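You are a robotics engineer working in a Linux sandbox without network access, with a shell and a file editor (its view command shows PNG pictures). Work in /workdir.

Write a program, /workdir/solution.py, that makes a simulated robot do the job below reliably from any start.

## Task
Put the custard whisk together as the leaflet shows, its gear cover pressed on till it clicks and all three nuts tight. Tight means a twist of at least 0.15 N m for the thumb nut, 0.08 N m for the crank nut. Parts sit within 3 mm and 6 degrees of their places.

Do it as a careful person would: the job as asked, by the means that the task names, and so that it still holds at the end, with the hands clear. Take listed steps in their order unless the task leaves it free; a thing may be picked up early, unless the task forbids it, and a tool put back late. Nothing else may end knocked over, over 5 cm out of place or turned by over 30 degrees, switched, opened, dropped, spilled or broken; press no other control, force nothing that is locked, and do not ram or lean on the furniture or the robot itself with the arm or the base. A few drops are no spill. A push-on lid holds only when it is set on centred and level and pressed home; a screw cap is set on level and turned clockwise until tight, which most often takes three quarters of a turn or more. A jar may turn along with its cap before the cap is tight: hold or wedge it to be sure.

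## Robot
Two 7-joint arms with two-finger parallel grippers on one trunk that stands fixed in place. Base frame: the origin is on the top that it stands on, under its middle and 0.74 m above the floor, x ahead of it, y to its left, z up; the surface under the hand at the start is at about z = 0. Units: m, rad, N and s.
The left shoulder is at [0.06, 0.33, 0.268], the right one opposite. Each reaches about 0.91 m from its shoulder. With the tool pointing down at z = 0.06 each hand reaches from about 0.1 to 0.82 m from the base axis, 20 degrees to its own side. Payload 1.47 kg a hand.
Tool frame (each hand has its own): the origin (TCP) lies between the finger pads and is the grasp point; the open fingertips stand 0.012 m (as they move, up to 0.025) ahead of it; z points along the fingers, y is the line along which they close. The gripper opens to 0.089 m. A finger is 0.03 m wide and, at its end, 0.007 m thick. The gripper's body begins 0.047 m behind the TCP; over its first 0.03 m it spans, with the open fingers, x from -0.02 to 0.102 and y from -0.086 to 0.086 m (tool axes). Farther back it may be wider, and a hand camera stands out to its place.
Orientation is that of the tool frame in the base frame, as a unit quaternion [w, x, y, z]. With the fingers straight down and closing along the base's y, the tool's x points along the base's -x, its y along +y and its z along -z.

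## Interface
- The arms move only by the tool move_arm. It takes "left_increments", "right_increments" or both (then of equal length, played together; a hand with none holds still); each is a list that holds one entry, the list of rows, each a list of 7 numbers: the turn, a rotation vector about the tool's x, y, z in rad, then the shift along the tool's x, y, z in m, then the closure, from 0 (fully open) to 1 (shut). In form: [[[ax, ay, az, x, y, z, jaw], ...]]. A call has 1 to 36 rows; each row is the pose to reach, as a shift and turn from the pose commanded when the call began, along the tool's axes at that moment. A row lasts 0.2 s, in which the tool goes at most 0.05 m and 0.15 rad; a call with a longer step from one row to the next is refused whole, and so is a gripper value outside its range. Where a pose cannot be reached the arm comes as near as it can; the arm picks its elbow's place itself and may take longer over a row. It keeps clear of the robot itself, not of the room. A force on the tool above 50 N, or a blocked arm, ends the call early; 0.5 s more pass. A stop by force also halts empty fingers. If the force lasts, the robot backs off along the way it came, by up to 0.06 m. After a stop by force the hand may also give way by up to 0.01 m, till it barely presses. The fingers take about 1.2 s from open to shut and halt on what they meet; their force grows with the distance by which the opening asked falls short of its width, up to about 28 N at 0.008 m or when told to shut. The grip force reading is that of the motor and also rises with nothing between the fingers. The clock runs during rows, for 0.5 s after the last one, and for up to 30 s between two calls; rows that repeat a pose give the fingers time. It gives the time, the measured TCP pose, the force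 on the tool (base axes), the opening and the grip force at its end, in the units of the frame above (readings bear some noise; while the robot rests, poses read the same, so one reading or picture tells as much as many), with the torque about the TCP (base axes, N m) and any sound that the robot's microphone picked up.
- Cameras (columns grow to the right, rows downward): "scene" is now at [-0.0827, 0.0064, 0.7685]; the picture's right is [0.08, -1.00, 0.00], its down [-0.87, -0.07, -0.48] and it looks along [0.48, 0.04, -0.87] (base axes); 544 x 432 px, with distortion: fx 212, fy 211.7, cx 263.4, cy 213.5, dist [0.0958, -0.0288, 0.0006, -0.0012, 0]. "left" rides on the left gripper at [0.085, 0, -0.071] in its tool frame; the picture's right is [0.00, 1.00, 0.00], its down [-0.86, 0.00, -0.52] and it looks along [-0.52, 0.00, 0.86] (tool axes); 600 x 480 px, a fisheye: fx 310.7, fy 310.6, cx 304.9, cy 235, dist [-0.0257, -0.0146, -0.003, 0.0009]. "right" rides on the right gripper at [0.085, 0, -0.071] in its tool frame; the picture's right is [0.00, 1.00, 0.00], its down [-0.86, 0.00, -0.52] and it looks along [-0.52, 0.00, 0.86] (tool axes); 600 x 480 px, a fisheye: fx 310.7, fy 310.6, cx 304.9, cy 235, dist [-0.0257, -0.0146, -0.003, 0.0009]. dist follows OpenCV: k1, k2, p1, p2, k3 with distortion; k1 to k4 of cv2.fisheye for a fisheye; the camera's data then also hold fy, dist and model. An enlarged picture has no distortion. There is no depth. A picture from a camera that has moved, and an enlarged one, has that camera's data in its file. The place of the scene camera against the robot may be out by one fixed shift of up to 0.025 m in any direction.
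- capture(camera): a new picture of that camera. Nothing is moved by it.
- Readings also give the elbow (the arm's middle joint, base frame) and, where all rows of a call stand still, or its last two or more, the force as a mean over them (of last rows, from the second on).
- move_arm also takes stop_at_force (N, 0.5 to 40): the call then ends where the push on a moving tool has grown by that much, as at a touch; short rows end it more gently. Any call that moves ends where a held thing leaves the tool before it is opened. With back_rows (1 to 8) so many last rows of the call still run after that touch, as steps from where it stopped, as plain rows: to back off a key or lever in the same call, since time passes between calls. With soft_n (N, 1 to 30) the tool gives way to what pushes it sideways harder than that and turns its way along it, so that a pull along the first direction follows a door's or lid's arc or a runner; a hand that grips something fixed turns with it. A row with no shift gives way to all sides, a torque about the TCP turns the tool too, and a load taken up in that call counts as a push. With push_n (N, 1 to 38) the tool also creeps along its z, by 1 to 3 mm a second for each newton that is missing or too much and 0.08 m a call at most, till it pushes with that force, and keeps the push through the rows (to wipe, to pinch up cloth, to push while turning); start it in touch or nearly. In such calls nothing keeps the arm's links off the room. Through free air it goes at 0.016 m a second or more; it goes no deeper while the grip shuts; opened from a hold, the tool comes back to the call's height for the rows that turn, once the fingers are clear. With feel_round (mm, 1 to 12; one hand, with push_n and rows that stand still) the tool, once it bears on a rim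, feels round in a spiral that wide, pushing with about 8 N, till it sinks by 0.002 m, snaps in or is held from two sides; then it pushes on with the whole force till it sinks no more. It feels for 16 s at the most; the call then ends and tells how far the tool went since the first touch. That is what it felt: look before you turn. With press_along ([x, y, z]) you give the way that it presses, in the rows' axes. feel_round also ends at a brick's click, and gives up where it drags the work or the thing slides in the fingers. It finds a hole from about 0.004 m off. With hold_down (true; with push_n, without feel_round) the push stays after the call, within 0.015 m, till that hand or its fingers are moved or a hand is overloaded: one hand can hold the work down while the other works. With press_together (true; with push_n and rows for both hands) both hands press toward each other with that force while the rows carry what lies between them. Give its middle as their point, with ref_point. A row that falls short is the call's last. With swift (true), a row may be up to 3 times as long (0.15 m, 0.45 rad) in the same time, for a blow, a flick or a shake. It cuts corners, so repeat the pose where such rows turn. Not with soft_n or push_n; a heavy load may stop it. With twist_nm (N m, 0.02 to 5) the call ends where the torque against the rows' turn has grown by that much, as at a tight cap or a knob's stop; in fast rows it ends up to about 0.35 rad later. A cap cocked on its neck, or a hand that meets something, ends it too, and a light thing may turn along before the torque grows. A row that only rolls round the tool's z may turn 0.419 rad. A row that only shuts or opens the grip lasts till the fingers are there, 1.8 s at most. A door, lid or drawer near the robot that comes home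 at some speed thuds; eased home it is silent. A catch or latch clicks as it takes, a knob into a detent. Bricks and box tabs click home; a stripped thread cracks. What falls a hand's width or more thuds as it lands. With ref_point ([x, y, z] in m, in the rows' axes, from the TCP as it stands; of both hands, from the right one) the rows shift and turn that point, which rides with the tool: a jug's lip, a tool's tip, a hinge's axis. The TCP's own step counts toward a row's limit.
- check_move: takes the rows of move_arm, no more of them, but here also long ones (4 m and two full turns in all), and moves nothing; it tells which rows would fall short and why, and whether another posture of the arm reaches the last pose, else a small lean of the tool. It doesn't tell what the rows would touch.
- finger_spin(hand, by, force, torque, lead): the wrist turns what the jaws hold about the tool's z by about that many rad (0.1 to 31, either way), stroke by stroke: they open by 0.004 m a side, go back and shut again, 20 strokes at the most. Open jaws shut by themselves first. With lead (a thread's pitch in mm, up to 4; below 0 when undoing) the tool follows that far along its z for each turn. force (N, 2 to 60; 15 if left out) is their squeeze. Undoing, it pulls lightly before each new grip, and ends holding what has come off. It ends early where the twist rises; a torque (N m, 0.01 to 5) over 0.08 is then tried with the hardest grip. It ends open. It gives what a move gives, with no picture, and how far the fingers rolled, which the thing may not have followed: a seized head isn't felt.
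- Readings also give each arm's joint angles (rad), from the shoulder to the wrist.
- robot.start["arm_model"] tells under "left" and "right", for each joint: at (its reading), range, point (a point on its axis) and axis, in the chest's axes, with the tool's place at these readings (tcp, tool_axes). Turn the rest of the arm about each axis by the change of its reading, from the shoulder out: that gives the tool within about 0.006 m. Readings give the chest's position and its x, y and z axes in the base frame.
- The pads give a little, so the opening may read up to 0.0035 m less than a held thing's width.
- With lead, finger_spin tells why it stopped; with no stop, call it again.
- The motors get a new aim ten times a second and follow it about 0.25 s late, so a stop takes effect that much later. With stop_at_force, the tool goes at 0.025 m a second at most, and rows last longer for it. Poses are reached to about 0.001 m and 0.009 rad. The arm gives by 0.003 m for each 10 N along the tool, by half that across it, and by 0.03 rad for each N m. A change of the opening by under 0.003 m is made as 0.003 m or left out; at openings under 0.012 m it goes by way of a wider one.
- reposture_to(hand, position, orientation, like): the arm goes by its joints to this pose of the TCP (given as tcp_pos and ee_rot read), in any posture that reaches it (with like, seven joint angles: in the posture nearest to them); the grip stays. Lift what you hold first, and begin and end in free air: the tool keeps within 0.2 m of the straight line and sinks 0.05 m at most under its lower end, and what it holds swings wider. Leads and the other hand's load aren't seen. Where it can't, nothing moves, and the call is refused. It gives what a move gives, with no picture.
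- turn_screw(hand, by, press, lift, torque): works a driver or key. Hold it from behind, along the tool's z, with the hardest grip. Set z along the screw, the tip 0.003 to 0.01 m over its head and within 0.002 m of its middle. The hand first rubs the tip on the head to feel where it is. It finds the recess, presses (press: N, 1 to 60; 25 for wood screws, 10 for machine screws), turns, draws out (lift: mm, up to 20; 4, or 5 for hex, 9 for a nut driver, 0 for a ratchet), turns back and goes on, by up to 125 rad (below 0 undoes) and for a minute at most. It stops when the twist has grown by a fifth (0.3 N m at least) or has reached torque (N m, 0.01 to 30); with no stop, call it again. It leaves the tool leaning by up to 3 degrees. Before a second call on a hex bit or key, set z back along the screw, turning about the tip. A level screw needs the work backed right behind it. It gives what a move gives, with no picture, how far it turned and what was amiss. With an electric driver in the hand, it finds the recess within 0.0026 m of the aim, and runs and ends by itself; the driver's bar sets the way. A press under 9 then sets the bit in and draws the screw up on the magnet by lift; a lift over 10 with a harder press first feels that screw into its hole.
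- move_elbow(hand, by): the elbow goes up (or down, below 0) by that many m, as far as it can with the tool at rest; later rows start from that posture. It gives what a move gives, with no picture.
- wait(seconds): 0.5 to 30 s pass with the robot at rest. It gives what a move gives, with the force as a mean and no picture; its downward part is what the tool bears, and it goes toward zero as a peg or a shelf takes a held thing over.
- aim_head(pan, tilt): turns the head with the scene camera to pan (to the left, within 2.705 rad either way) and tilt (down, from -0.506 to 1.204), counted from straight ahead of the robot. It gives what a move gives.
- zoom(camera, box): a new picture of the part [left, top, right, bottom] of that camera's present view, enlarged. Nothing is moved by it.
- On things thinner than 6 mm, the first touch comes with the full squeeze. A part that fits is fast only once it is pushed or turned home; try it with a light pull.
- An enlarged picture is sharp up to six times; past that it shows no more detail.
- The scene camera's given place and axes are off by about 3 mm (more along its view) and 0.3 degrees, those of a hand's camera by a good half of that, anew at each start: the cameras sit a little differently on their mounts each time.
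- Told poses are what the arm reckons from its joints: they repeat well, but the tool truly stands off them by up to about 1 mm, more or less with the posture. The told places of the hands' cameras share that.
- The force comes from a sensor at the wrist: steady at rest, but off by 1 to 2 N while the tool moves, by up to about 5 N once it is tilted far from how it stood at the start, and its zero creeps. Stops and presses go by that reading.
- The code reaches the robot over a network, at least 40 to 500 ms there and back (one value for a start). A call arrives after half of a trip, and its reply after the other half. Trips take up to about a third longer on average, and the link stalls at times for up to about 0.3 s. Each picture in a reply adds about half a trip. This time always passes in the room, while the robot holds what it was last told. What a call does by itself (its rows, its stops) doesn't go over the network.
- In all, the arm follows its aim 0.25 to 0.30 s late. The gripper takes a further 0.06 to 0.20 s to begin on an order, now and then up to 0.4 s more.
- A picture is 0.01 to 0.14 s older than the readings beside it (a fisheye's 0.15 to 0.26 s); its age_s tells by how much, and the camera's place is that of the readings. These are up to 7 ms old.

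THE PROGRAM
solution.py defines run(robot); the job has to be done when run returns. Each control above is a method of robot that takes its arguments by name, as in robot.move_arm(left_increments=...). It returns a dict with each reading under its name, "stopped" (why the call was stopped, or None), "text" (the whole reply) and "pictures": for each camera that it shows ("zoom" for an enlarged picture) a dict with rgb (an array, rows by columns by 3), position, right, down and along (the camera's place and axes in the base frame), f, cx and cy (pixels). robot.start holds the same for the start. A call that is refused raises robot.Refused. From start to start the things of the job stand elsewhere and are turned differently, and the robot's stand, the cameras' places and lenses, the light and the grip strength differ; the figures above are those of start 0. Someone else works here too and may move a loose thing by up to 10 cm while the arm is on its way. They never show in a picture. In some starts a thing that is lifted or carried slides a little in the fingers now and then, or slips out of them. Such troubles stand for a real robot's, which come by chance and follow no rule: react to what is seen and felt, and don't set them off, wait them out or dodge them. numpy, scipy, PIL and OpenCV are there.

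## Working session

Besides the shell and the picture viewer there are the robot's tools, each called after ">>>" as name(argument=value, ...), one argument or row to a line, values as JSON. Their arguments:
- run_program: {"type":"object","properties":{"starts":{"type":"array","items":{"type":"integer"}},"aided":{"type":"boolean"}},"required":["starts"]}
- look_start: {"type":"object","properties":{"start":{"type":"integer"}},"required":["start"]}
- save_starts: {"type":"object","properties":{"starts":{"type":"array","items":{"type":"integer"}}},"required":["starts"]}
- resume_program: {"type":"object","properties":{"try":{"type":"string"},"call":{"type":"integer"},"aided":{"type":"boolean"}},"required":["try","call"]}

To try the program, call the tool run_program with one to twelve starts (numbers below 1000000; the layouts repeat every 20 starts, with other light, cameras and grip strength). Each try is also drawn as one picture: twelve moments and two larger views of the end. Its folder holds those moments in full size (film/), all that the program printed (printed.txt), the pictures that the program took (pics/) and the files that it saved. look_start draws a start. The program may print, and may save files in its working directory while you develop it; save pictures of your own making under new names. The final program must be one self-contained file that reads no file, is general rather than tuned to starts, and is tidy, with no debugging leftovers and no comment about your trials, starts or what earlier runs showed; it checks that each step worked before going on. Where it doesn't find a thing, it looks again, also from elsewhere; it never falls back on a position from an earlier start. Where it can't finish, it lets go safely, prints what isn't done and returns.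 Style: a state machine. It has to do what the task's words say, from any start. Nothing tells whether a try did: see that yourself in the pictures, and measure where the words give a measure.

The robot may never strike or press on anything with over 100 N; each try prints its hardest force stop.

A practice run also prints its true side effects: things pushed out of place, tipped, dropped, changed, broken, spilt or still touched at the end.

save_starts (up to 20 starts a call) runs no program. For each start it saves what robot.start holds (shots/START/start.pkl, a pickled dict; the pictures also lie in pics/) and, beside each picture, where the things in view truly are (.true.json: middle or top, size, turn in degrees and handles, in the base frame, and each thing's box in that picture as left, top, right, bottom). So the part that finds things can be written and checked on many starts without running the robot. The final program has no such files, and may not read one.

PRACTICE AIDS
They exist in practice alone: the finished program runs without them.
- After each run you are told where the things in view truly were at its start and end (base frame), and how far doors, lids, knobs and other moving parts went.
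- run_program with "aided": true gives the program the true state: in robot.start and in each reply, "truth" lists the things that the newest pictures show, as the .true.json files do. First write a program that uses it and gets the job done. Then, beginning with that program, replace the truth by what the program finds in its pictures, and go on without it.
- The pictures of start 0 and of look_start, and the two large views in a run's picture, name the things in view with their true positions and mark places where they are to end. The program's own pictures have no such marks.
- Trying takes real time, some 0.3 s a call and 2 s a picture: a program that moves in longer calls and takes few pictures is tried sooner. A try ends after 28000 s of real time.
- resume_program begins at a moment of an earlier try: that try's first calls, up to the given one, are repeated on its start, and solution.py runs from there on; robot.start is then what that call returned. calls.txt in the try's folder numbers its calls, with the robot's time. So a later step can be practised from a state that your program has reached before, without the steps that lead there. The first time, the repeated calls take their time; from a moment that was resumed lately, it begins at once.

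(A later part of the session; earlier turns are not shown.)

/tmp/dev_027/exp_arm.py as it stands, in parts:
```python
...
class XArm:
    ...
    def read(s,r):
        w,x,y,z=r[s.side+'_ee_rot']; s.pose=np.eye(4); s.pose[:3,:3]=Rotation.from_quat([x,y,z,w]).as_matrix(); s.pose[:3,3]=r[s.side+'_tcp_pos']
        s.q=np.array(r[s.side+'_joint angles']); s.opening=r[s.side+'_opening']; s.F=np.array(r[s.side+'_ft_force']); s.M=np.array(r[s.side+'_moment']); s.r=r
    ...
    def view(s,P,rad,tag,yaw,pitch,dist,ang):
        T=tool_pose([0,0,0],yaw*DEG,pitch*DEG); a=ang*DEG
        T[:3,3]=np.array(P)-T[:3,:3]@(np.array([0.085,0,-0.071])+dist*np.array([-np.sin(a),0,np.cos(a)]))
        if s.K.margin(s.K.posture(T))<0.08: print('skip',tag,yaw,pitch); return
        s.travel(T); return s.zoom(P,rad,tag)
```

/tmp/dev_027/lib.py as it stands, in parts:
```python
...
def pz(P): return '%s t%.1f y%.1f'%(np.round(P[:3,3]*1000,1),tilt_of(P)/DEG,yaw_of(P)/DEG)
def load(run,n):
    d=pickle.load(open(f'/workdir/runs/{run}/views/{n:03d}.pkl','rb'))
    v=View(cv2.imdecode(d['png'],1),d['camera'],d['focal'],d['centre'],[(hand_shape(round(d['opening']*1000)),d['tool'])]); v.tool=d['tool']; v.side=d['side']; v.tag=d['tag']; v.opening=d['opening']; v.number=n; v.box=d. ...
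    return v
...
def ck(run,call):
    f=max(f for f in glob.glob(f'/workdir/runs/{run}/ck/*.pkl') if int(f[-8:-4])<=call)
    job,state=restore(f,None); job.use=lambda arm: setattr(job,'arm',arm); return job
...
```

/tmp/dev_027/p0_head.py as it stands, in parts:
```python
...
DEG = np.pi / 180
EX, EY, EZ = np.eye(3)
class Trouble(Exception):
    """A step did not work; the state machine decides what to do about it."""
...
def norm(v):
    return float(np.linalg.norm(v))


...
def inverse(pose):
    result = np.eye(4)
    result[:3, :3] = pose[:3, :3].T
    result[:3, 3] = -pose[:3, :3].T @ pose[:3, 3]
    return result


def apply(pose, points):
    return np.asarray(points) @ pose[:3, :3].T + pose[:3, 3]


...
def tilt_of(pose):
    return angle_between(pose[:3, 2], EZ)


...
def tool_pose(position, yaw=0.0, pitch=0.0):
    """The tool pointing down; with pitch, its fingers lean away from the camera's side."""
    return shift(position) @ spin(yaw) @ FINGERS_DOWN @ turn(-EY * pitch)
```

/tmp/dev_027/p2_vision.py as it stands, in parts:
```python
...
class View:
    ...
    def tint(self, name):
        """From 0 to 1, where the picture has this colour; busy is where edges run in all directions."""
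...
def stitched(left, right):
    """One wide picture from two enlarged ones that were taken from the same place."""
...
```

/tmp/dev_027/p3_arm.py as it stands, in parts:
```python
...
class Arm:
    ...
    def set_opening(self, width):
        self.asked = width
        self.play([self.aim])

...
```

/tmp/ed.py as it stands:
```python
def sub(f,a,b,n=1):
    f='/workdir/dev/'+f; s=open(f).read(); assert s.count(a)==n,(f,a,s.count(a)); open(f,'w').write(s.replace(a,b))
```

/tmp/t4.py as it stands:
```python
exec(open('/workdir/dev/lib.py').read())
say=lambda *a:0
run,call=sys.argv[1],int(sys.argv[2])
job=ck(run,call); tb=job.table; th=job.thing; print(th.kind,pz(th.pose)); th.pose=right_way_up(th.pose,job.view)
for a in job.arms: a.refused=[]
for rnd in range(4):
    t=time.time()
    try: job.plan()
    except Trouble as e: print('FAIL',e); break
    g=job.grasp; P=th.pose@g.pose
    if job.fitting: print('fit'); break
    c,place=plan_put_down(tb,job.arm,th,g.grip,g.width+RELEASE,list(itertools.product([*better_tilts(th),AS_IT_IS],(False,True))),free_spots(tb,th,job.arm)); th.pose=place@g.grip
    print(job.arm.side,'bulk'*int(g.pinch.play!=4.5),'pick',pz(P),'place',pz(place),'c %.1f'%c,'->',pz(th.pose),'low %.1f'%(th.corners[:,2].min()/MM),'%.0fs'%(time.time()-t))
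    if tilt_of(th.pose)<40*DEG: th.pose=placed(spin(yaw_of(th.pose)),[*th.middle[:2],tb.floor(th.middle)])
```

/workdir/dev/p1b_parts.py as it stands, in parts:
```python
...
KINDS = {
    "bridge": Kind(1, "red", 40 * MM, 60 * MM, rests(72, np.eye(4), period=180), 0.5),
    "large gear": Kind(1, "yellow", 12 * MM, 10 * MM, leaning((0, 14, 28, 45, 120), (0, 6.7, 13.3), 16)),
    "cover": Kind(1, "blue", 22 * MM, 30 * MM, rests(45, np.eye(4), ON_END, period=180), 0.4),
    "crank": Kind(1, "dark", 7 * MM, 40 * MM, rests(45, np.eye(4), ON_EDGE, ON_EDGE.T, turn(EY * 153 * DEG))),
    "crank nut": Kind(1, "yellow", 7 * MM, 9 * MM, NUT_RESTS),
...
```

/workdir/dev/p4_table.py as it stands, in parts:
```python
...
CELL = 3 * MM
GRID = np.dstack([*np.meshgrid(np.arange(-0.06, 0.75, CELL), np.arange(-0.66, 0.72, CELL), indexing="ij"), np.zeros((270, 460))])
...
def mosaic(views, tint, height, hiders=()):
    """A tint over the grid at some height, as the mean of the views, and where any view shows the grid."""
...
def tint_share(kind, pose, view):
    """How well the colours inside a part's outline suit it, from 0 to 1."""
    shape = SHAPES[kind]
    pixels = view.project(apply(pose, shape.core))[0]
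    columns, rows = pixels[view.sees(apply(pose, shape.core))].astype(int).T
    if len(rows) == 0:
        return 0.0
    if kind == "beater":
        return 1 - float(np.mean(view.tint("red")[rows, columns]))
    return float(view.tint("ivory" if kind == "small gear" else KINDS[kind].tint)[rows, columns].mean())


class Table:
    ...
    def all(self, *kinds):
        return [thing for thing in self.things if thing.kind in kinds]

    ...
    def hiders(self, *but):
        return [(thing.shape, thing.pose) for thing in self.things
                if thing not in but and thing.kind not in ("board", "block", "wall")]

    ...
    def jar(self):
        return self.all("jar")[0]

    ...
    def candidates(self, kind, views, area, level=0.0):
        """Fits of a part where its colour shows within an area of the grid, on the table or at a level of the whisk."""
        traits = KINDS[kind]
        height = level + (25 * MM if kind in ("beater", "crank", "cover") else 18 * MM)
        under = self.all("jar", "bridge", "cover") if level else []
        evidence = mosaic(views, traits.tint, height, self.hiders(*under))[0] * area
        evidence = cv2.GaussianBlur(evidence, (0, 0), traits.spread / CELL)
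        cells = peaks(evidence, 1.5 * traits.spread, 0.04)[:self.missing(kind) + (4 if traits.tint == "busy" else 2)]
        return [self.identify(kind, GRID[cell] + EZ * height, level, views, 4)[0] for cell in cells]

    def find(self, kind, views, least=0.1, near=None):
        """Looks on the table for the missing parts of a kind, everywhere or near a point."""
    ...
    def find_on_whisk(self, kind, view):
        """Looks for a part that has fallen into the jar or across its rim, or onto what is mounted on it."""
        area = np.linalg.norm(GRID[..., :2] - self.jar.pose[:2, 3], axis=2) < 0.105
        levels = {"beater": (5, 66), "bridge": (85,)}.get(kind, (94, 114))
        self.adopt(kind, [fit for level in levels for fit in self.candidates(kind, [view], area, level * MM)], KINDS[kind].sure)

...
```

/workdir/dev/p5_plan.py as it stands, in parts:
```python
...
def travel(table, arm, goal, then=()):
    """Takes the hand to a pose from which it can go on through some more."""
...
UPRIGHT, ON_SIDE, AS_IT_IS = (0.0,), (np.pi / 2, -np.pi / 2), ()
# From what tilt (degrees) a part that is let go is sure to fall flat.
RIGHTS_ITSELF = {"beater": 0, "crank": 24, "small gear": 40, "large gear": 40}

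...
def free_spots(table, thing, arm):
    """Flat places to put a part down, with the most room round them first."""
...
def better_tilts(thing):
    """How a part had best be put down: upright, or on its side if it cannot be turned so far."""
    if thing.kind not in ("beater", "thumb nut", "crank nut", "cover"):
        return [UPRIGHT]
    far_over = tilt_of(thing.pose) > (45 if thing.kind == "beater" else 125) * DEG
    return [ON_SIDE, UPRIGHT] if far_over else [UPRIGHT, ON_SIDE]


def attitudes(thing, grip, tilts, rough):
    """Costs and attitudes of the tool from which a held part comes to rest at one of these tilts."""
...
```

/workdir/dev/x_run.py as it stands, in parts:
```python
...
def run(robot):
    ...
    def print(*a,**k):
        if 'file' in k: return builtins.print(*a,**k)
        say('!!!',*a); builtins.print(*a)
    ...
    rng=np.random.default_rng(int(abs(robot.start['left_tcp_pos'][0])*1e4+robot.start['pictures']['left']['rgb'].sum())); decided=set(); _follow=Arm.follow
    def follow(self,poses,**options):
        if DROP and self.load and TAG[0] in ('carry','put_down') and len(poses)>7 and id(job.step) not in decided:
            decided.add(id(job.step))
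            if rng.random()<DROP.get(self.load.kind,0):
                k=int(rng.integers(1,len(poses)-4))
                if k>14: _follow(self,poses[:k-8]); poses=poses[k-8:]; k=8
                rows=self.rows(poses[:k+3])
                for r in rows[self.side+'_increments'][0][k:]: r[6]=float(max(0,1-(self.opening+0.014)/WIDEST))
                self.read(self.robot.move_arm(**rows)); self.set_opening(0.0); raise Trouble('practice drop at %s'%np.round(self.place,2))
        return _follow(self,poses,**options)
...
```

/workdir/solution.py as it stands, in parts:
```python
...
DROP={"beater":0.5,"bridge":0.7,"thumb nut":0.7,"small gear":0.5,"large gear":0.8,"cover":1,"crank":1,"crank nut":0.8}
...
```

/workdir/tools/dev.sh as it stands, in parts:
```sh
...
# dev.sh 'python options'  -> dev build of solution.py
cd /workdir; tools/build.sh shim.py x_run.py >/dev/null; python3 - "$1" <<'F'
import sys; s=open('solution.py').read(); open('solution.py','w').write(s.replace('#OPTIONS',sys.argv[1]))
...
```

```bash
cd /workdir && python3 - <<'E'
exec(open('/tmp/ed.py').read())
sub('p4_table.py','''    return float(view.tint("ivory" if kind == "small gear" else KINDS[kind].tint)[rows, columns].mean())
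''','''    tints = {"small gear": ["ivory"], "cover": ["blue", "ivory"]}.get(kind, [KINDS[kind].tint])
    return float(np.max([view.tint(tint)[rows, columns] for tint in tints], axis=0).mean())
''')
sub('p4_table.py','''        evidence = mosaic(views, traits.tint, height, self.hiders(*under))[0] * area
        evidence = cv2.GaussianBlur(evidence, (0, 0), traits.spread / CELL)
''','''        evidence, _ = mosaic(views, traits.tint, height, self.hiders(*under))
        if kind == "cover":  # upside down on wood, it looks grey rather than blue
            wooden = sum((np.abs(apply(inverse(board.pose), GRID)[..., :2]) < 0.11).all(2) for board in self.all("board"))
            evidence = np.maximum(evidence, 0.6 * wooden * mosaic(views, "ivory", height, self.hiders())[0])
        evidence = cv2.GaussianBlur(evidence * area, (0, 0), traits.spread / CELL)
''')
sub('p5_plan.py','{"beater": 0, "crank": 24,','{"beater": 0, "cover": 0, "crank": 24,')
E
sed -i 's/^job=ck(run,call)/job=ck(run,call)/' /tmp/t4.py
for a in "028_start106 338" "028_start105 630" "028_start117 402"; do OMP_NUM_THREADS=1 python3 /tmp/t4.py $a > /tmp/o_${a% *}.txt 2>&1 & done; wait; cat /tmp/o_028*
cat > /tmp/t6.py <<'E'
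exec(open('/workdir/dev/lib.py').read())
import re
def note(n,f,*a): print('   ',n,np.round(f.scores,2),pz(f.pose))
run='028_start117'
for call,first in ((465,108),(493,120),(519,132)):
    job=ck(run,call+1); tb=job.table; tb.things=[t for t in tb.things if t.kind!='cover']; tb.gone=[]
    V=[]
    for n in range(first,first+12,2):
        a,b=load(run,n),load(run,n+1); v=stitched(a,b); v.white=[x for x in job.arms if x.side==a.side][0].white; V.append(v)
    print(call); tb.find('cover',V)
for run,call,ns in (('028_start103',230,(70,72,77)),('028_start108',112,(22,24,28))):
    for n in ns:
        job=ck(run,call); tb=job.table; v=load(run,n); v.white=[x for x in job.arms if x.side==v.side][0].white
        tb.things=[t for t in tb.things if t.kind!='beater' or t.seat is not None]; tb.gone=[]
        print(run,n,len(tb.all('beater')),v.rgb.shape,np.round(v.eye*1000)); t=time.time(); tb.find_on_whisk('beater',v); print('  ->',len(tb.all('beater')),time.time()-t)
E
grep -n "zoom 70 \|zoom 77 " runs/028_start103/log.txt | cut -c1-60; OMP_NUM_THREADS=1 python3 /tmp/t6.py
```

```text
cover [240.6  88.    6.9] t12.2 y68.4
left  pick [236.2  93.5  35.4] t148.0 y112.1 place [531.7 574.2  64.9] t120.0 y-60.0 c 2.8 -> [533.7 570.6  61.3] t90.0 y-60.0 low 2.2 10s
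left  pick [541.7 556.7  76.8] t180.0 y-120.0 place [540.  563.2  74.6] t180.0 y90.0 c 10.8 -> [540.  547.2  59.1] t90.0 y90.0 low 0.0 5s
left  pick [540.  563.2  74.6] t180.0 y90.0 place [540.  563.2  74.6] t180.0 y90.0 c 10.8 -> [540.  547.2  59.1] t90.0 y90.0 low 0.0 5s
left  pick [540.  563.2  74.6] t180.0 y90.0 place [540.  563.2  74.6] t180.0 y90.0 c 10.8 -> [540.  547.2  59.1] t90.0 y90.0 low 0.0 4s
cover [ 150.5 -119.6    0.9] t0.0 y66.5
right  pick [ 151.3 -117.7   27.4] t150.0 y-113.5 place [ 553.  -307.8   61.2] t120.0 y120.0 c 2.5 -> [ 553.7 -309.2   59.1] t90.0 y-60.0 low 0.0 7s
right  pick [ 561.7 -323.    74.6] t180.0 y-120.0 place [ 561.7 -323.    74.6] t180.0 y-120.0 c 10.9 -> [ 553.7 -309.2   59.1] t90.0 y-60.0 low 0.0 5s
right  pick [ 561.7 -323.    74.6] t180.0 y-120.0 place [ 561.7 -323.    74.6] t180.0 y-120.0 c 10.9 -> [ 553.7 -309.2   59.1] t90.0 y-60.0 low 0.0 5s
right  pick [ 561.7 -323.    74.6] t180.0 y-120.0 place [ 561.7 -323.    74.6] t180.0 y-120.0 c 10.9 -> [ 553.7 -309.2   59.1] t90.0 y-60.0 low 0.0 5s
cover [429.9 -65.2   2.6] t6.9 y116.8
fit
279:[ 750] #193 zoom 70 left [224, 253, 385, 414] dt1.9
331:[ 847] #222 zoom 77 left [204, 159, 404, 359] dt2.6
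465
    cover [0.71 0.59] [ 320.1 -258.3   10.2] t1.6 y30.8
493
    cover [0.66 0.67] [ 320.  -258.1   11.8] t0.5 y30.6
519
    cover [0.64 0.72] [ 320.5 -258.7   10.9] t0.4 y30.7
    cover [0.21] [305.3   6.5  59.3] t90.3 y110.9
028_start103 70 1 (600, 600, 3) [367. 117. 228.]
    beater [0.02] [371.4 137.9   5.4] t60.0 y-76.6
    beater [0.02] [349.9  69.7  83.3] t92.6 y68.3
    beater [0.01] [367.3  84.9  64.1] t23.3 y-138.9
    beater [0.] [374.9   3.5   5.4] t43.2 y76.0
  -> 1 3.674445390701294
028_start103 72 1 (600, 600, 3) [249. 125. 228.]
    beater [0.42] [348.7  64.6  13.2] t4.9 y-3.4
    beater [0.1] [330.5  66.2  85.1] t87.5 y172.8
    beater [0.08] [333.   78.4 113.6] t122.0 y7.9
  -> 2 2.9343178272247314
028_start103 77 1 (600, 600, 3) [424. 101. 210.]
    beater [0.22] [296.4  68.5  26.3] t85.8 y68.5
    beater [0.19] [409.1  94.2  81.4] t79.4 y-106.5
    beater [0.07] [290.5  16.9  57.4] t128.1 y65.0
    beater [0.05] [376.8  57.3  90. ] t100.4 y-59.0
  -> 1 3.8929171562194824
028_start108 22 1 (600, 600, 3) [311.  42.  72.]
  -> 1 0.23545074462890625
028_start108 24 1 (600, 600, 3) [537.  62. 226.]
    beater [0.15] [435.   63.1  91.7] t93.2 y-25.0
    beater [0.13] [380.   39.5  77.2] t69.8 y134.6
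    beater [0.1] [278.9 124.3   8.8] t77.4 y-59.2
    beater [0.1] [406.1  38.2   1.8] t41.9 y13.3
    beater [0.05] [401.7 101.8  30.2] t89.4 y111.7
    beater [0.05] [423.4  91.3  71.7] t67.2 y108.8
  -> 1 5.611574172973633
028_start108 28 1 (600, 600, 3) [522. 135. 226.]
    beater [0.4] [440.  141.3  32. ] t81.3 y-143.9
    beater [0.34] [353.5 163.1  28.8] t91.0 y25.3
    beater [0.23] [385.8 160.1  85.3] t95.3 y20.9
    beater [0.15] [363.  138.   84.8] t96.1 y-81.0
    beater [0.04] [306.5   4.9  33. ] t98.2 y137.4
  -> 2 4.045973539352417
```

```bash
cd /workdir && python3 - <<'E'
exec(open('/tmp/ed.py').read())
sub('p5_plan.py','''    if thing.kind not in ("beater", "thumb nut", "crank nut", "cover"):
        return [UPRIGHT]
    far_over = tilt_of(thing.pose) > (45 if thing.kind == "beater" else 125) * DEG
    return [ON_SIDE, UPRIGHT] if far_over else [UPRIGHT, ON_SIDE]
''','''    far_over = tilt_of(thing.pose) > (45 if thing.kind == "beater" else 125) * DEG
    if thing.kind in ("beater", "thumb nut", "crank nut"):
        return [ON_SIDE, UPRIGHT] if far_over else [UPRIGHT, ON_SIDE]
    return [ON_SIDE] if far_over and thing.kind == "cover" else [UPRIGHT]
''')
E
for a in "028_start106 338" "028_start105 630" "028_start117 403"; do OMP_NUM_THREADS=1 python3 /tmp/t4.py $a > /tmp/o_${a% *}.txt 2>&1 & done; wait; cat /tmp/o_028*; head -3 runs/028_start108/calls.txt | cut -c1-150; for s in 103 108 106; do grep -n -A3 'practice drop' runs/028_start$s/log.txt | grep -E 'drop|==' | cut -c1-100; done
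```

```text
cover [240.6  88.    6.9] t12.2 y68.4
left  pick [236.2  93.5  35.4] t148.0 y112.1 place [531.7 574.2  64.9] t120.0 y-60.0 c 2.8 -> [533.7 570.6  61.3] t90.0 y-60.0 low 2.2 10s
left  pick [541.6 556.9  74.9] t150.0 y120.0 place [533.2 571.5  25.9] t120.0 y120.0 c 9.6 -> [540.  559.7  10.1] t0.0 y-60.0 low 10.1 4s
fit
cover [ 150.5 -119.6    0.9] t0.0 y66.5
right  pick [ 151.3 -117.7   27.4] t150.0 y-113.5 place [ 553.  -307.8   61.2] t120.0 y120.0 c 2.5 -> [ 553.7 -309.2   59.1] t90.0 y-60.0 low 0.0 6s
right  pick [ 567.7 -333.3   65.7] t150.0 y120.0 place [ 560.  -326.6   27.9] t120.0 y-90.0 c 2.6 -> [ 560. -320.    0.] t0.0 y90.0 low 0.0 2s
fit
cover [429.9 -65.2   2.6] t6.9 y116.8
fit
1 0.2 s check_move
2 4.0 s move_arm
3 4.1 s zoom
78:[ 212] !!! beater: practice drop at [0.36 0.08 0.22]
79-[ 212] == recover beater call 42
81-[ 214] == search beater call 43
81:[ 248] !!! beater: practice drop at [0.36 0.3  0.16]
82-[ 248] == recover beater call 44
172:[ 488] !!! beater: practice drop at [0.39 0.13 0.21]
173-[ 488] == recover beater call 101
175-[ 490] == release beater call 102
256:[ 617] !!! thumb nut: practice drop at [0.41 0.34 0.17]
257-[ 617] == recover thumb nut call 138
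335:[ 770] !!! thumb nut: practice drop at [0.31 0.15 0.17]
336-[ 770] == recover thumb nut call 182
522:[1114] !!! large gear: practice drop at [ 0.38 -0.23  0.2 ]
523-[1114] == recover large gear call 282
525-[1115] == search large gear call 283
596:[1269] !!! cover: practice drop at [ 0.23 -0.16  0.17]
597-[1269] == recover cover call 324
1067:[3281] !!! crank: practice drop at [ 0.37 -0.13  0.17]
1068-[3281] == recover crank call 604
1215:[4241] !!! crank nut: practice drop at [ 0.33 -0.11  0.19]
1216-[4241] == recover crank nut call 691
```

```bash
cd /workdir && python3 - <<'E'
exec(open('/tmp/ed.py').read())
sub('x_run.py','DROP={}','DROP={}; LATE=False; ONLY=None; TIP=0')
sub('x_run.py','''        if DROP and self.load and TAG[0] in ('carry','put_down') and len(poses)>7 and id(job.step) not in decided:
            decided.add(id(job.step))
            if rng.random()<DROP.get(self.load.kind,0):
                k=int(rng.integers(1,len(poses)-4))
''','''        if TIP and self.load and TAG[0]=='carry' and len(decided)<TIP:
            decided.add(len(decided)); spot=free_spots(job.table,self.load,self)[1]; out=spot-self.kinematics.shoulder; yaw=np.arctan2(out[1],out[0])+np.pi
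            for dy in (0,0.6,-0.6,1.2,-1.2):
                try: travel(job.table,self,tool_pose(spot+EZ*0.14,yaw+dy,rng.uniform(55,66)*DEG)); break
                except OutOfReach: pass
            self.set_opening(self.opening+0.014); self.set_opening(0.0); raise Trouble('practice drop at %s'%np.round(self.place,2))
        late=[k for k,p in enumerate(poses[:-2]) if k and norm((p-job.table.jar.pose)[:2,3])<0.1] if DROP and self.load else []
        if DROP and self.load and TAG[0] in ('carry','put_down') and len(poses)>7 and id(job.step) not in decided and (not LATE or late and TAG[0]=='carry'):
            decided.add(id(job.step))
            if rng.random()<DROP.get(self.load.kind,0):
                k=int(rng.choice(late))-1 if LATE else int(rng.integers(1,len(poses)-4))
''')
sub('x_run.py','''    def follow(self,poses,**options):
        if TIP and self.load and TAG[0]=='carry' and len(decided)<TIP:
            decided.add(len(decided));''','''    if ONLY:
        for s in job.steps: s.done=s.kind not in ONLY
    def follow(self,poses,**options):
        if TIP and self.load and TAG[0]=='carry' and len(decided)<TIP:
            TAG[0]='tip'; decided.add(len(decided));''')
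E
tools/dev.sh $'SPIN=1\nSTOP=lambda job,state: state=="align"\nMOST_SETBACKS=12\nONLY=["cover"]\nTIP=3'
```

```text
2483 solution.py
```

>>> run_program(
  starts=[120,121,122,123,124,125],
)

```text
start 120: the program ran to its end; ended at 450 s after 188 calls; force stops 0; side effects: cw cover is still touched; picture: runs/029_start120/film.png
truly, at the start (base frame, m): whisk jar middle [0.262, 0.065, 0.053], turned -32.0 degrees; whisk bridge middle [0.472, 0.322, 0.039], turned -4.0 degrees; beater middle [0.323, 0.432, 0.025], turned -105.0 degrees; small gear middle [0.245, -0.097, 0.012], turned 98.0 degrees; beater middle [0.268, 0.34, 0.061], turned 90.0 degrees; small gear middle [0.271, -0.207, 0.016], turned 109.0 degrees; large gear middle [0.286, -0.401, 0.023], turned -80.0 degrees; crank middle [0.138, -0.163, 0.027], turned -131.0 degrees; thumb nut middle [0.199, 0.488, 0.009], turned -151.0 degrees; thumb nut middle [0.39, 0.425, 0.019], turned 30.0 degrees; gear cover middle [0.4, -0.224, 0.023], turned 12.0 degrees; crank nut middle [0.48, -0.315, 0.008], turned 86.0 degrees; beater board middle [0.318, 0.325, 0.014], turned -90.0 degrees; whisk leaflet middle [0.563, 0.05, 0.133], turned -90.0 degrees; gear board middle [0.298, -0.234, 0.005], turned -76.0 degrees; basket board middle [0.535, 0.34, 0.665], turned -90.0 degrees
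truly, at the end (base frame, m): whisk jar middle [0.262, 0.065, 0.053], turned -32.0 degrees; whisk bridge middle [0.472, 0.322, 0.039], turned -4.0 degrees; beater middle [0.323, 0.432, 0.025], turned -105.0 degrees; small gear middle [0.245, -0.097, 0.012], turned 97.0 degrees; beater middle [0.268, 0.34, 0.061], turned 90.0 degrees; small gear middle [0.271, -0.207, 0.016], turned 109.0 degrees; large gear middle [0.286, -0.401, 0.023], turned -80.0 degrees; crank middle [0.499, 0.53, 0.02], turned 115.0 degrees; thumb nut middle [0.199, 0.488, 0.009], turned -151.0 degrees; thumb nut middle [0.39, 0.425, 0.019], turned 30.0 degrees; gear cover middle [0.261, 0.066, 0.179], turned -32.0 degrees; crank nut middle [0.48, -0.315, 0.008], turned 86.0 degrees; whisk leaflet middle [0.563, 0.05, 0.133], turned -90.0 degrees; beater board middle [0.318, 0.325, 0.014], turned -90.0 degrees; gear board middle [0.298, -0.234, 0.005], turned -76.0 degrees
cover: practice drop at [ 0.5  -0.41  0.14]
cover: the cover is not where it was
cover: practice drop at [ 0.14 -0.03  0.14]
cover: the cover is not where it was
cover: the cover cannot be taken as it lies
cover: the crank is in the way
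cover: the grasp does not suit it after all
cover: list index out of range
dev stop

start 121: the program ran to its end; ended at 1045 s after 590 calls; force stops 0; side effects: none; picture: runs/029_start121/film.png
truly, at the start (base frame, m): whisk jar middle [0.239, 0.089, 0.053], turned 12.0 degrees; whisk bridge middle [0.396, 0.477, 0.04], turned -9.0 degrees; beater middle [0.188, 0.239, 0.051], turned 164.0 degrees; small gear middle [0.08, -0.068, 0.006], turned 165.0 degrees; beater middle [0.23, 0.382, 0.061], turned 126.0 degrees; small gear middle [0.218, -0.124, 0.016], turned 96.0 degrees; large gear middle [0.341, -0.304, 0.028], turned -160.0 degrees; crank middle [0.303, -0.37, 0.02], turned -11.0 degrees; thumb nut middle [0.155, 0.473, 0.019], turned 96.0 degrees; thumb nut middle [0.205, 0.564, 0.009], turned 91.0 degrees; gear cover middle [0.328, -0.137, 0.023], turned 143.0 degrees; crank nut middle [0.409, -0.248, 0.008], turned 63.0 degrees; whisk leaflet middle [0.531, 0.098, 0.133], turned -89.0 degrees; gear board middle [0.268, -0.175, 0.005], turned -90.0 degrees; beater board middle [0.265, 0.396, 0.014], turned -89.0 degrees
truly, at the end (base frame, m): whisk jar middle [0.239, 0.089, 0.053], turned 12.0 degrees; whisk bridge middle [0.396, 0.477, 0.04], turned -9.0 degrees; beater middle [0.188, 0.239, 0.051], turned 164.0 degrees; small gear middle [0.08, -0.068, 0.006], turned 165.0 degrees; beater middle [0.23, 0.382, 0.061], turned 126.0 degrees; small gear middle [0.216, -0.101, 0.016], turned 58.0 degrees; large gear middle [0.341, -0.304, 0.028], turned -160.0 degrees; crank middle [0.303, -0.37, 0.02], turned -11.0 degrees; thumb nut middle [0.155, 0.473, 0.019], turned 96.0 degrees; thumb nut middle [0.205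, 0.564, 0.009], turned 91.0 degrees; gear cover middle [0.184, -0.144, 0.039], turned 163.0 degrees; crank nut middle [0.409, -0.248, 0.008], turned 63.0 degrees; beater board middle [0.265, 0.396, 0.014], turned -89.0 degrees; gear board middle [0.268, -0.175, 0.005], turned -90.0 degrees
cover: the beater is not where it was
cover: practice drop at [ 0.3  -0.18  0.15]
cover: the cover is not where it was
cover: the cover is not where it was
cover: the cover is not where it was
cover: the cover is not where it was
cover: the cover is not where it was
cover: the cover is not where it was
cover: the cover is not where it was
cover: the cover is not where it was
cover: the cover is not where it was
cover: the cover is not where it was
cover: the cover is not where it was
cover: the cover is not where it was
cover: the cover is not where it was
cover: the cover does not lie as it did
cover: the cover is not where it was
cover: the cover is not where it was
cover: the cover is not where it was
cover: the cover is not where it was
cover: the cover does not lie as it did
cover: the cover is not where it was
cover: the cover is not where it was
cover: it was not found
Not done: cover

start 122: the program ran to its end; ended at 375 s after 208 calls; force stops 0; side effects: none; picture: runs/029_start122/film.png
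truly, at the start (base frame, m): whisk jar middle [0.369, 0.054, 0.053], turned 90.0 degrees; whisk bridge middle [0.476, 0.401, 0.041], turned -145.0 degrees; beater middle [0.229, 0.266, 0.051], turned 136.0 degrees; small gear middle [0.286, -0.299, 0.016], turned -91.0 degrees; beater middle [0.315, 0.354, 0.061], turned 91.0 degrees; small gear middle [0.355, -0.259, 0.016], turned -35.0 degrees; large gear middle [0.524, -0.24, 0.018], turned -3.0 degrees; crank middle [0.369, -0.422, 0.02], turned -178.0 degrees; thumb nut middle [0.226, 0.385, 0.009], turned -19.0 degrees; thumb nut middle [0.256, 0.055, 0.009], turned 112.0 degrees; gear cover middle [0.234, -0.147, 0.022], turned -127.0 degrees; crank nut middle [0.459, -0.294, 0.018], turned -13.0 degrees; whisk leaflet middle [0.615, 0.055, 0.133], turned -92.0 degrees; gear board middle [0.361, -0.226, 0.005], turned -89.0 degrees; beater board middle [0.365, 0.34, 0.014], turned -89.0 degrees
truly, at the end (base frame, m): whisk jar middle [0.369, 0.054, 0.053], turned 90.0 degrees; whisk bridge middle [0.476, 0.401, 0.041], turned -145.0 degrees; beater middle [0.243, 0.32, 0.019], turned 171.0 degrees; small gear middle [0.286, -0.299, 0.016], turned -91.0 degrees; beater middle [0.315, 0.354, 0.061], turned 91.0 degrees; small gear middle [0.355, -0.259, 0.016], turned -35.0 degrees; large gear middle [0.524, -0.24, 0.018], turned -3.0 degrees; crank middle [0.369, -0.422, 0.02], turned -178.0 degrees; thumb nut middle [0.226, 0.385, 0.009], turned -19.0 degrees; thumb nut middle [0.256, 0.055, 0.009], turned 112.0 degrees; gear cover middle [0.027, 0.209, 0.013], turned 5.0 degrees; crank nut middle [0.459, -0.294, 0.018], turned -13.0 degrees; beater board middle [0.365, 0.34, 0.014], turned -89.0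 degrees
cover: practice drop at [ 0.18 -0.06  0.14]
cover: the cover is not where it was
cover: the left arm did not get where it was sent (stopped in row 9 (left hand): the arm was blocked (arm near the robot's body); the commanded pose is now the measured one)
cover: the cover does not lie as it did
cover: the cover is not where it was
cover: practice drop at [0.14 0.16 0.14]
cover: the cover is not where it was
cover: the left arm has no clear way
cover: the right arm has no clear way
cover: the cover does not lie as it did
cover: the right arm has no clear way
cover: the right arm has no clear way
cover: the right arm has no clear way
cover: the right arm has no clear way
cover: the right arm has no clear way
cover: the right arm has no clear way
cover: the right arm has no clear way
cover: the right arm has no clear way
cover: the right arm has no clear way
cover: the right arm has no clear way
cover: the right arm has no clear way
cover: the right arm has no clear way
cover: the right arm has no clear way
Not done: cover

start 123: the program ran to its end; ended at 646 s after 162 calls; force stops 0; side effects: none; picture: runs/029_start123/film.png
truly, at the start (base frame, m): whisk jar middle [0.331, 0.096, 0.053], turned 120.0 degrees; whisk bridge middle [0.29, 0.558, 0.031], turned -178.0 degrees; beater middle [0.483, 0.229, 0.051], turned 100.0 degrees; small gear middle [0.384, -0.405, 0.006], turned -12.0 degrees; beater middle [0.421, 0.346, 0.025], turned 179.0 degrees; small gear middle [0.354, -0.148, 0.016], turned -96.0 degrees; large gear middle [0.363, -0.248, 0.028], turned 65.0 degrees; crank middle [0.243, -0.08, 0.03], turned 44.0 degrees; thumb nut middle [0.36, 0.485, 0.019], turned 45.0 degrees; thumb nut middle [0.346,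 0.291, 0.019], turned -87.0 degrees; gear cover middle [0.449, -0.117, 0.023], turned -84.0 degrees; crank nut middle [0.48, -0.224, 0.018], turned -125.0 degrees; gear board middle [0.368, -0.175, 0.005], turned -90.0 degrees; whisk leaflet middle [0.621, 0.12, 0.133], turned -91.0 degrees
truly, at the end (base frame, m): whisk jar middle [0.331, 0.096, 0.053], turned 120.0 degrees; whisk bridge middle [0.29, 0.558, 0.031], turned -178.0 degrees; beater middle [0.483, 0.229, 0.051], turned 100.0 degrees; small gear middle [0.384, -0.405, 0.006], turned -12.0 degrees; beater middle [0.421, 0.346, 0.025], turned 179.0 degrees; small gear middle [0.354, -0.148, 0.016], turned -96.0 degrees; large gear middle [0.363, -0.248, 0.028], turned 65.0 degrees; crank middle [0.243, -0.08, 0.03], turned 44.0 degrees; thumb nut middle [0.36, 0.485, 0.019], turned 45.0 degrees; thumb nut middle [0.346, 0.291, 0.019], turned -87.0 degrees; gear cover middle [0.233, 0.129, 0.013], turned 73.0 degrees; crank nut middle [0.48, -0.224, 0.018], turned -125.0 degrees; beater board middle [0.368, 0.375, 0.014], turned -90.0 degrees; gear board middle [0.368, -0.175, 0.005], turned -90.0 degrees
cover: practice drop at [0.14 0.14 0.14]
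cover: the cover is not where it was
cover: practice drop at [0.16 0.06 0.14]
cover: the cover is not where it was
cover: the cover cannot be taken as it lies
cover: the cover cannot be taken as it lies
cover: the cover cannot be taken as it lies
cover: the cover cannot be taken as it lies
cover: the cover cannot be taken as it lies
cover: the cover cannot be taken as it lies
cover: the cover cannot be taken as it lies
cover: the cover cannot be taken as it lies
cover: the cover cannot be taken as it lies
cover: the cover cannot be taken as it lies
Not done: cover

start 124: the program ran to its end; ended at 385 s after 167 calls; force stops 0; side effects: cw cover is still touched; picture: runs/029_start124/film.png
truly, at the start (base frame, m): whisk jar middle [0.409, 0.104, 0.053], turned -103.0 degrees; whisk bridge middle [0.219, 0.496, 0.039], turned 74.0 degrees; beater middle [0.222, 0.171, 0.051], turned 108.0 degrees; small gear middle [0.537, -0.177, 0.006], turned -103.0 degrees; beater middle [0.347, 0.375, 0.025], turned 28.0 degrees; small gear middle [0.343, -0.185, 0.016], turned -95.0 degrees; large gear middle [0.386, -0.077, 0.028], turned 153.0 degrees; crank middle [0.41, -0.348, 0.02], turned 102.0 degrees; thumb nut middle [0.508, 0.35, 0.009], turned -103.0 degrees; thumb nut middle [0.451, 0.311, 0.019], turned -99.0 degrees; gear cover middle [0.194, -0.103, 0.013], turned 97.0 degrees; crank nut middle [0.199, 0.005, 0.008], turned -154.0 degrees; gear board middle [0.368, -0.175, 0.005], turned -90.0 degrees; whisk leaflet middle [0.624, 0.128, 0.133], turned -90.0 degrees; beater board middle [0.347, 0.386, 0.014], turned -94.0 degrees
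truly, at the end (base frame, m): whisk jar middle [0.409, 0.104, 0.053], turned -103.0 degrees; whisk bridge middle [0.219, 0.496, 0.039], turned 74.0 degrees; beater middle [0.222, 0.171, 0.051], turned 108.0 degrees; small gear middle [0.537, -0.177, 0.006], turned -103.0 degrees; beater middle [0.347, 0.375, 0.025], turned 28.0 degrees; small gear middle [0.343, -0.185, 0.016], turned -95.0 degrees; large gear middle [0.386, -0.077, 0.028], turned 153.0 degrees; crank middle [0.41, -0.348, 0.02], turned 102.0 degrees; thumb nut middle [0.508, 0.35, 0.009], turned -103.0 degrees; thumb nut middle [0.451, 0.311, 0.019], turned -99.0 degrees; gear cover middle [0.408, 0.105, 0.176], turned 77.0 degrees; crank nut middle [0.199, 0.005, 0.008], turned -154.0 degrees; whisk leaflet middle [0.624, 0.128, 0.133], turned -90.0 degrees; gear board middle [0.368, -0.175, 0.005], turned -90.0 degrees; beater board middle [0.347, 0.386, 0.014], turned -94.0 degrees
cover: practice drop at [0.54 0.53 0.14]
cover: the cover is not where it was
cover: the cover does not lie as it did
cover: practice drop at [ 0.16 -0.15  0.14]
cover: the cover is not where it was
cover: practice drop at [ 0.14 -0.09  0.14]
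cover: the cover is not where it was
dev stop

start 125: the program ran to its end; ended at 275 s after 135 calls; force stops 0; side effects: cw cover is still touched; picture: runs/029_start125/film.png
truly, at the start (base frame, m): whisk jar middle [0.371, 0.206, 0.053], turned -90.0 degrees; whisk bridge middle [0.468, 0.507, 0.04], turned -20.0 degrees; beater middle [0.237, 0.374, 0.025], turned 36.0 degrees; small gear middle [0.492, -0.192, 0.015], turned -36.0 degrees; beater middle [0.307, 0.413, 0.025], turned 60.0 degrees; small gear middle [0.318, -0.133, 0.016], turned 17.0 degrees; large gear middle [0.219, 0.11, 0.018], turned -163.0 degrees; crank middle [0.225, 0.003, 0.026], turned -168.0 degrees; thumb nut middle [0.222, 0.586, 0.019], turned -42.0 degrees; thumb nut middle [0.486, 0.261, 0.009], turned 25.0 degrees; gear cover middle [0.431, -0.057, 0.023], turned -102.0 degrees; crank nut middle [0.397, -0.171, 0.018], turned 72.0 degrees; gear board middle [0.368, -0.075, 0.005], turned -90.0 degrees; whisk leaflet middle [0.622, 0.179, 0.133], turned -90.0 degrees; beater board middle [0.334, 0.468, 0.014], turned -86.0 degrees
truly, at the end (base frame, m): whisk jar middle [0.371, 0.206, 0.053], turned -90.0 degrees; whisk bridge middle [0.468, 0.507, 0.04], turned -20.0 degrees; beater middle [0.237, 0.374, 0.025], turned 36.0 degrees; small gear middle [0.492, -0.192, 0.015], turned -36.0 degrees; beater middle [0.307, 0.413, 0.025], turned 60.0 degrees; small gear middle [0.318, -0.133, 0.016], turned 17.0 degrees; large gear middle [0.219, 0.11, 0.018], turned -163.0 degrees; crank middle [0.225, 0.003, 0.026], turned -168.0 degrees; thumb nut middle [0.222, 0.586, 0.019], turned -42.0 degrees; thumb nut middle [0.486, 0.261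, 0.009], turned 25.0 degrees; gear cover middle [0.371, 0.205, 0.178], turned -90.0 degrees; crank nut middle [0.397, -0.171, 0.018], turned 72.0 degrees; whisk leaflet middle [0.622, 0.179, 0.133], turned -90.0 degrees; beater board middle [0.334, 0.468, 0.014], turned -86.0 degrees; gear board middle [0.368, -0.075, 0.005], turned -90.0 degrees
cover: practice drop at [ 0.4  -0.02  0.15]
cover: the cover is not where it was
cover: practice drop at [ 0.4  -0.02  0.15]
cover: the cover is not where it was
cover: practice drop at [ 0.4  -0.32  0.14]
cover: the cover is not where it was
dev stop
```

```bash
cd /workdir; grep -A12 CRASH runs/029_start120/log.txt | tail -5 | cut -c1-200; for s in 120 121 122 123 124 125; do echo "=== $s"; grep -E '!!!|look cover|hole|plan |held cover|pick cover' runs/029_start$s/log.txt | cut -c8-125 | sed -e 's/  */ /g' | awk '/hole/{printf "%s %s %s | ",$1,$2,$3;next}1' | head -$([ $s = 121 ] && echo 22 || echo 30); done
```

```text
    ~~~~~~~~~~^^^^^^
  File "solution.py", line 2458, in follow
    TAG[0]='tip'; decided.add(len(decided)); spot=free_spots(job.table,self.load,self)[1]; out=spot-self.kinematics.shoulder; yaw=np.arctan2(out[1],out[0])+np.pi
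                                                  ~~~~~~~~~~~~~~~~~~~~~~~~~~~~~~~~~~~~^^^
IndexError: list index out of range
=== 120
== look cover call 28
 look cover [0.63] [ 399.3 -223.2 9.9] t0.1 y11.8
hole 0.52 0.01 | == plan cover call 31
plan right fitting True cost 0.31 open 76 pitch -0 [ 399.3 -223.2 37.5] t180.0 y168.2
 pick cover [0.65 0.6 ] [ 400. -223.6 10.8] t0.2 y11.8
!!! cover: practice drop at [ 0.5 -0.41 0.14]
!!! cover: the cover is not where it was
== look cover call 48
 look cover [0.69] [ 459.9 -469. 0.1] t0.3 y59.1
hole 0.57 0.02 | == plan cover call 51
plan right fitting True cost 0.26 open 76 pitch -0 [ 460. -469. 27.6] t180.0 y120.9
 pick cover [0.67 0.65] [ 459.8 -469.2 0.2] t0.3 y58.9
!!! cover: practice drop at [ 0.14 -0.03 0.14]
!!! cover: the cover is not where it was
== look cover call 93
 look cover [0.69] [ 106.9 -112.7 0.6] t0.7 y55.9
hole 0.41 0.03 | == plan cover call 96
!!! cover: the cover cannot be taken as it lies
== look cover call 98
 look cover [0.63] [ 107. -114. -0.] t0.3 y55.9
hole 0.34 0.10 | == plan cover call 101
!!! cover: the crank is in the way
== look cover call 101
== plan cover call 104
plan left fitting False cost 2.67 open 31 pitch 10 [ 151.4 -147.7 40.8] t173.3 y50.6
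!!! cover: the grasp does not suit it after all
== plan cover call 110
plan left fitting False cost 0.61 open 39 pitch 10 [ 113.8 -183.7 43.2] t160.8 y20.2
== look cover call 152
 look cover [0.67] [ 106.6 -115.3 0.8] t0.1 y55.8
=== 121
!!! cover: the beater is not where it was
== look cover call 40
 look cover [0.69] [ 327.3 -136.2 10.7] t0.2 y143.5
hole 0.63 0.00 | == plan cover call 46
plan right fitting True cost 0.26 open 76 pitch -0 [ 327.4 -136.2 38.2] t180.0 y-143.5
 pick cover [0.74 0.68] [ 327.8 -136.6 11.2] t0.1 y143.5
!!! cover: practice drop at [ 0.3 -0.18 0.15]
!!! cover: the cover is not where it was
 look cover [0.39] [ 170.6 -161.9 0.4] t2.1 y163.4
hole 0.08 0.13 |  look cover [0.48] [ 216.8 -182.1 93.6] t79.3 y79.8
hole 0.15 0.00 |  look cover [0.29] [ 177.8 -160.6 11.3] t18.7 y163.5
hole 0.07 0.07 | !!! cover: the cover is not where it was
== look cover call 107
 look cover [0.34] [ 111.3 -164.2 12.7] t0.5 y163.4
hole 0.09 0.06 |  look cover [0.18] [ 101.5 -131.1 59.3] t88.9 y-5.5
!!! cover: the cover is not where it was
 look cover [0.22] [127.2 -57.4 79.9] t93.4 y1.6
!!! cover: the cover is not where it was
== look cover call 147
 look cover [0.31] [ 186.1 -142.4 24.4] t6.2 y163.1
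hole 0.04 0.11 |  look cover [0.3] [ 186.1 -134.2 2.9] t2.2 y163.6
hole 0.07 0.09 |  look cover [0.39] [ 178.1 -158.5 14.8] t6.4 y163.6
=== 122
== look cover call 31
 look cover [0.72] [ 236.6 -146.4 9.8] t9.2 y52.5
hole 0.44 0.09 | == plan cover call 36
plan left fitting True cost 0.26 open 76 pitch -0 [ 232.2 -146.5 37. ] t170.8 y130.0
 pick cover [0.52 0.7 ] [ 236.6 -146.8 10.3] t9.2 y52.6
!!! cover: practice drop at [ 0.18 -0.06 0.14]
!!! cover: the cover is not where it was
== look cover call 60
 look cover [0.57] [159.1 6.5 1.9] t1.5 y104.5
hole 0.53 0.07 | == plan cover call 63
plan left fitting True cost 0.27 open 76 pitch -0 [159.6 6. 29.4] t178.5 y156.6
!!! cover: the left arm did not get where it was sent (stopped in row 9 (left hand): the arm was blocked (arm near the
== look cover call 68
 look cover [0.56] [158.2 5. -0.1] t0.6 y105.2
hole 0.58 0.06 | == plan cover call 71
plan right fitting True cost 0.28 open 76 pitch -0 [158.1 4.9 27.5] t180.0 y74.8
 pick cover [0.04] [156.8 7.5 4.9] t0.8 y107.1
!!! cover: the cover does not lie as it did
== look cover call 76
 look cover [0.07] [166.2 -0.3 59.4] t90.7 y94.1
!!! cover: the cover is not where it was
== look cover call 107
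 look cover [0.54] [194.7 87.2 -0.3] t0.4 y104.1
hole 0.56 0.06 | == plan cover call 112
plan right fitting True cost 0.74 open 76 pitch -0 [194.6 87.1 27.3] t180.0 y75.9
 pick cover [0.61 0.54] [194.8 87.1 -0. ] t0.2 y103.8
!!! cover: practice drop at [0.14 0.16 0.14]
!!! cover: the cover is not where it was
== look cover call 141
 look cover [0.43] [ 23.7 210.4 -1. ] t0.3 y-174.8
=== 123
== look cover call 28
 look cover [0.66] [ 449.5 -116.6 10.9] t0.1 y96.3
hole 0.50 0.02 | == plan cover call 31
plan right fitting True cost 0.26 open 76 pitch -0 [ 449.5 -116.5 38.5] t180.0 y83.7
 pick cover [0.71 0.65] [ 449.8 -116.7 11.2] t0.2 y96.3
!!! cover: practice drop at [0.14 0.14 0.14]
!!! cover: the cover is not where it was
== look cover call 52
 look cover [0.65] [92.2 89.5 0.9] t0.3 y47.5
hole 0.52 0.04 | == plan cover call 55
plan left fitting True cost 0.52 open 76 pitch -0 [92.2 89.5 28.4] t180.0 y132.5
 pick cover [0.63 0.65] [92.1 89.6 0.9] t0.3 y47.6
!!! cover: practice drop at [0.16 0.06 0.14]
!!! cover: the cover is not where it was
== look cover call 96
 look cover [0.55] [234. 128.1 1.2] t0.6 y73.2
hole 0.01 0.68 | == plan cover call 101
!!! cover: the cover cannot be taken as it lies
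== look cover call 103
 look cover [0.59] [234.5 129. 26.1] t178.4 y-148.2
hole 0.75 0.16 | == plan cover call 108
!!! cover: the cover cannot be taken as it lies
== look cover call 110
 look cover [0.55] [233.4 128.6 25.6] t179.6 y171.8
hole 0.53 0.11 | == plan cover call 115
!!! cover: the cover cannot be taken as it lies
== look cover call 117
 look cover [0.61] [234.6 129.7 26.7] t179.9 y-78.8
hole 0.39 0.04 | == plan cover call 122
!!! cover: the cover cannot be taken as it lies
=== 124
== look cover call 31
 look cover [0.59] [ 194.2 -103.1 0.1] t0.5 y97.1
hole 0.37 0.03 | == plan cover call 34
plan left fitting True cost 0.26 open 76 pitch -0 [ 194. -103.1 27.6] t180.0 y-97.1
 pick cover [0.61 0.56] [ 193.7 -103.7 0.6] t0.4 y96.8
!!! cover: practice drop at [0.54 0.53 0.14]
!!! cover: the cover is not where it was
== look cover call 58
 look cover [0.6] [542.4 464.3 -0.2] t0.5 y91.7
hole 0.59 0.07 | == plan cover call 61
plan left fitting True cost 0.26 open 76 pitch -0 [542.4 464.4 27.4] t180.0 y88.3
 pick cover [0.02] [538.6 465. 0.4] t11.5 y91.1
!!! cover: the cover does not lie as it did
== look cover call 64
 look cover [0.28] [603.1 450.9 69.7] t89.8 y-170.5
hole 0.00 0.00 |  look cover [0.53] [636.4 485. 0.5] t1.4 y90.6
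hole 0.52 0.08 |  look cover [0.66] [636.3 484.9 0.1] t0.4 y90.5
hole 0.52 0.03 | == plan cover call 73
plan left fitting True cost 0.35 open 76 pitch -0 [636.3 484.8 27.7] t180.0 y89.5
 pick cover [0.59 0.61] [636.2 484.8 0.7] t0.5 y90.4
!!! cover: practice drop at [ 0.16 -0.15 0.14]
!!! cover: the cover is not where it was
== look cover call 121
 look cover [0.71] [101.4 -93. 0.6] t0.2 y136.5
hole 0.35 0.03 | == plan cover call 127
plan right fitting True cost 0.32 open 76 pitch -0 [101.4 -93. 28.1] t180.0 y-136.5
 pick cover [0.55 0.69] [101.3 -93.1 0.5] t0.3 y136.6
!!! cover: practice drop at [ 0.14 -0.09 0.14]
!!! cover: the cover is not where it was
== look cover call 149
=== 125
== look cover call 31
 look cover [0.69] [430.8 -56.6 10.1] t0.2 y77.6
hole 0.60 0.03 | == plan cover call 34
plan right fitting True cost 0.26 open 76 pitch -0 [430.8 -56.6 37.6] t180.0 y102.4
 pick cover [0.74 0.69] [430.9 -56.7 10.3] t0.3 y77.6
!!! cover: practice drop at [ 0.4 -0.02 0.15]
!!! cover: the cover is not where it was
== look cover call 53
 look cover [0.67] [333.4 -36. 9.9] t0.5 y27.3
hole 0.60 0.06 | == plan cover call 56
plan right fitting True cost 0.26 open 76 pitch -0 [333.3 -35.9 37.5] t180.0 y152.7
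 pick cover [0.71 0.63] [333.7 -36. 10.6] t0.3 y27.5
!!! cover: practice drop at [ 0.4 -0.02 0.15]
!!! cover: the cover is not where it was
== look cover call 102
 look cover [0.73] [384.6 -84.4 10.1] t0.2 y77.0
hole 0.60 0.06 | == plan cover call 105
plan right fitting True cost 0.26 open 76 pitch -0 [384.6 -84.4 37.6] t180.0 y103.0
 pick cover [0.76 0.73] [384.9 -84.5 10.5] t0.3 y77.0
!!! cover: practice drop at [ 0.4 -0.32 0.14]
!!! cover: the cover is not where it was
== look cover call 122
 look cover [0.66] [ 312.7 -322.8 -0. ] t0.5 y-178.4
hole 0.46 0.05 | == plan cover call 125
plan right fitting True cost 0.26 open 76 pitch -0 [ 312.8 -322.9 27.5] t180.0 y178.4
 pick cover [0.59 0.66] [ 312.6 -322.9 0.1] t0.5 y-178.4
 held cover [0.68] [370.6 205.5 166. ] t0.6 y-89.6
!!! dev stop
```

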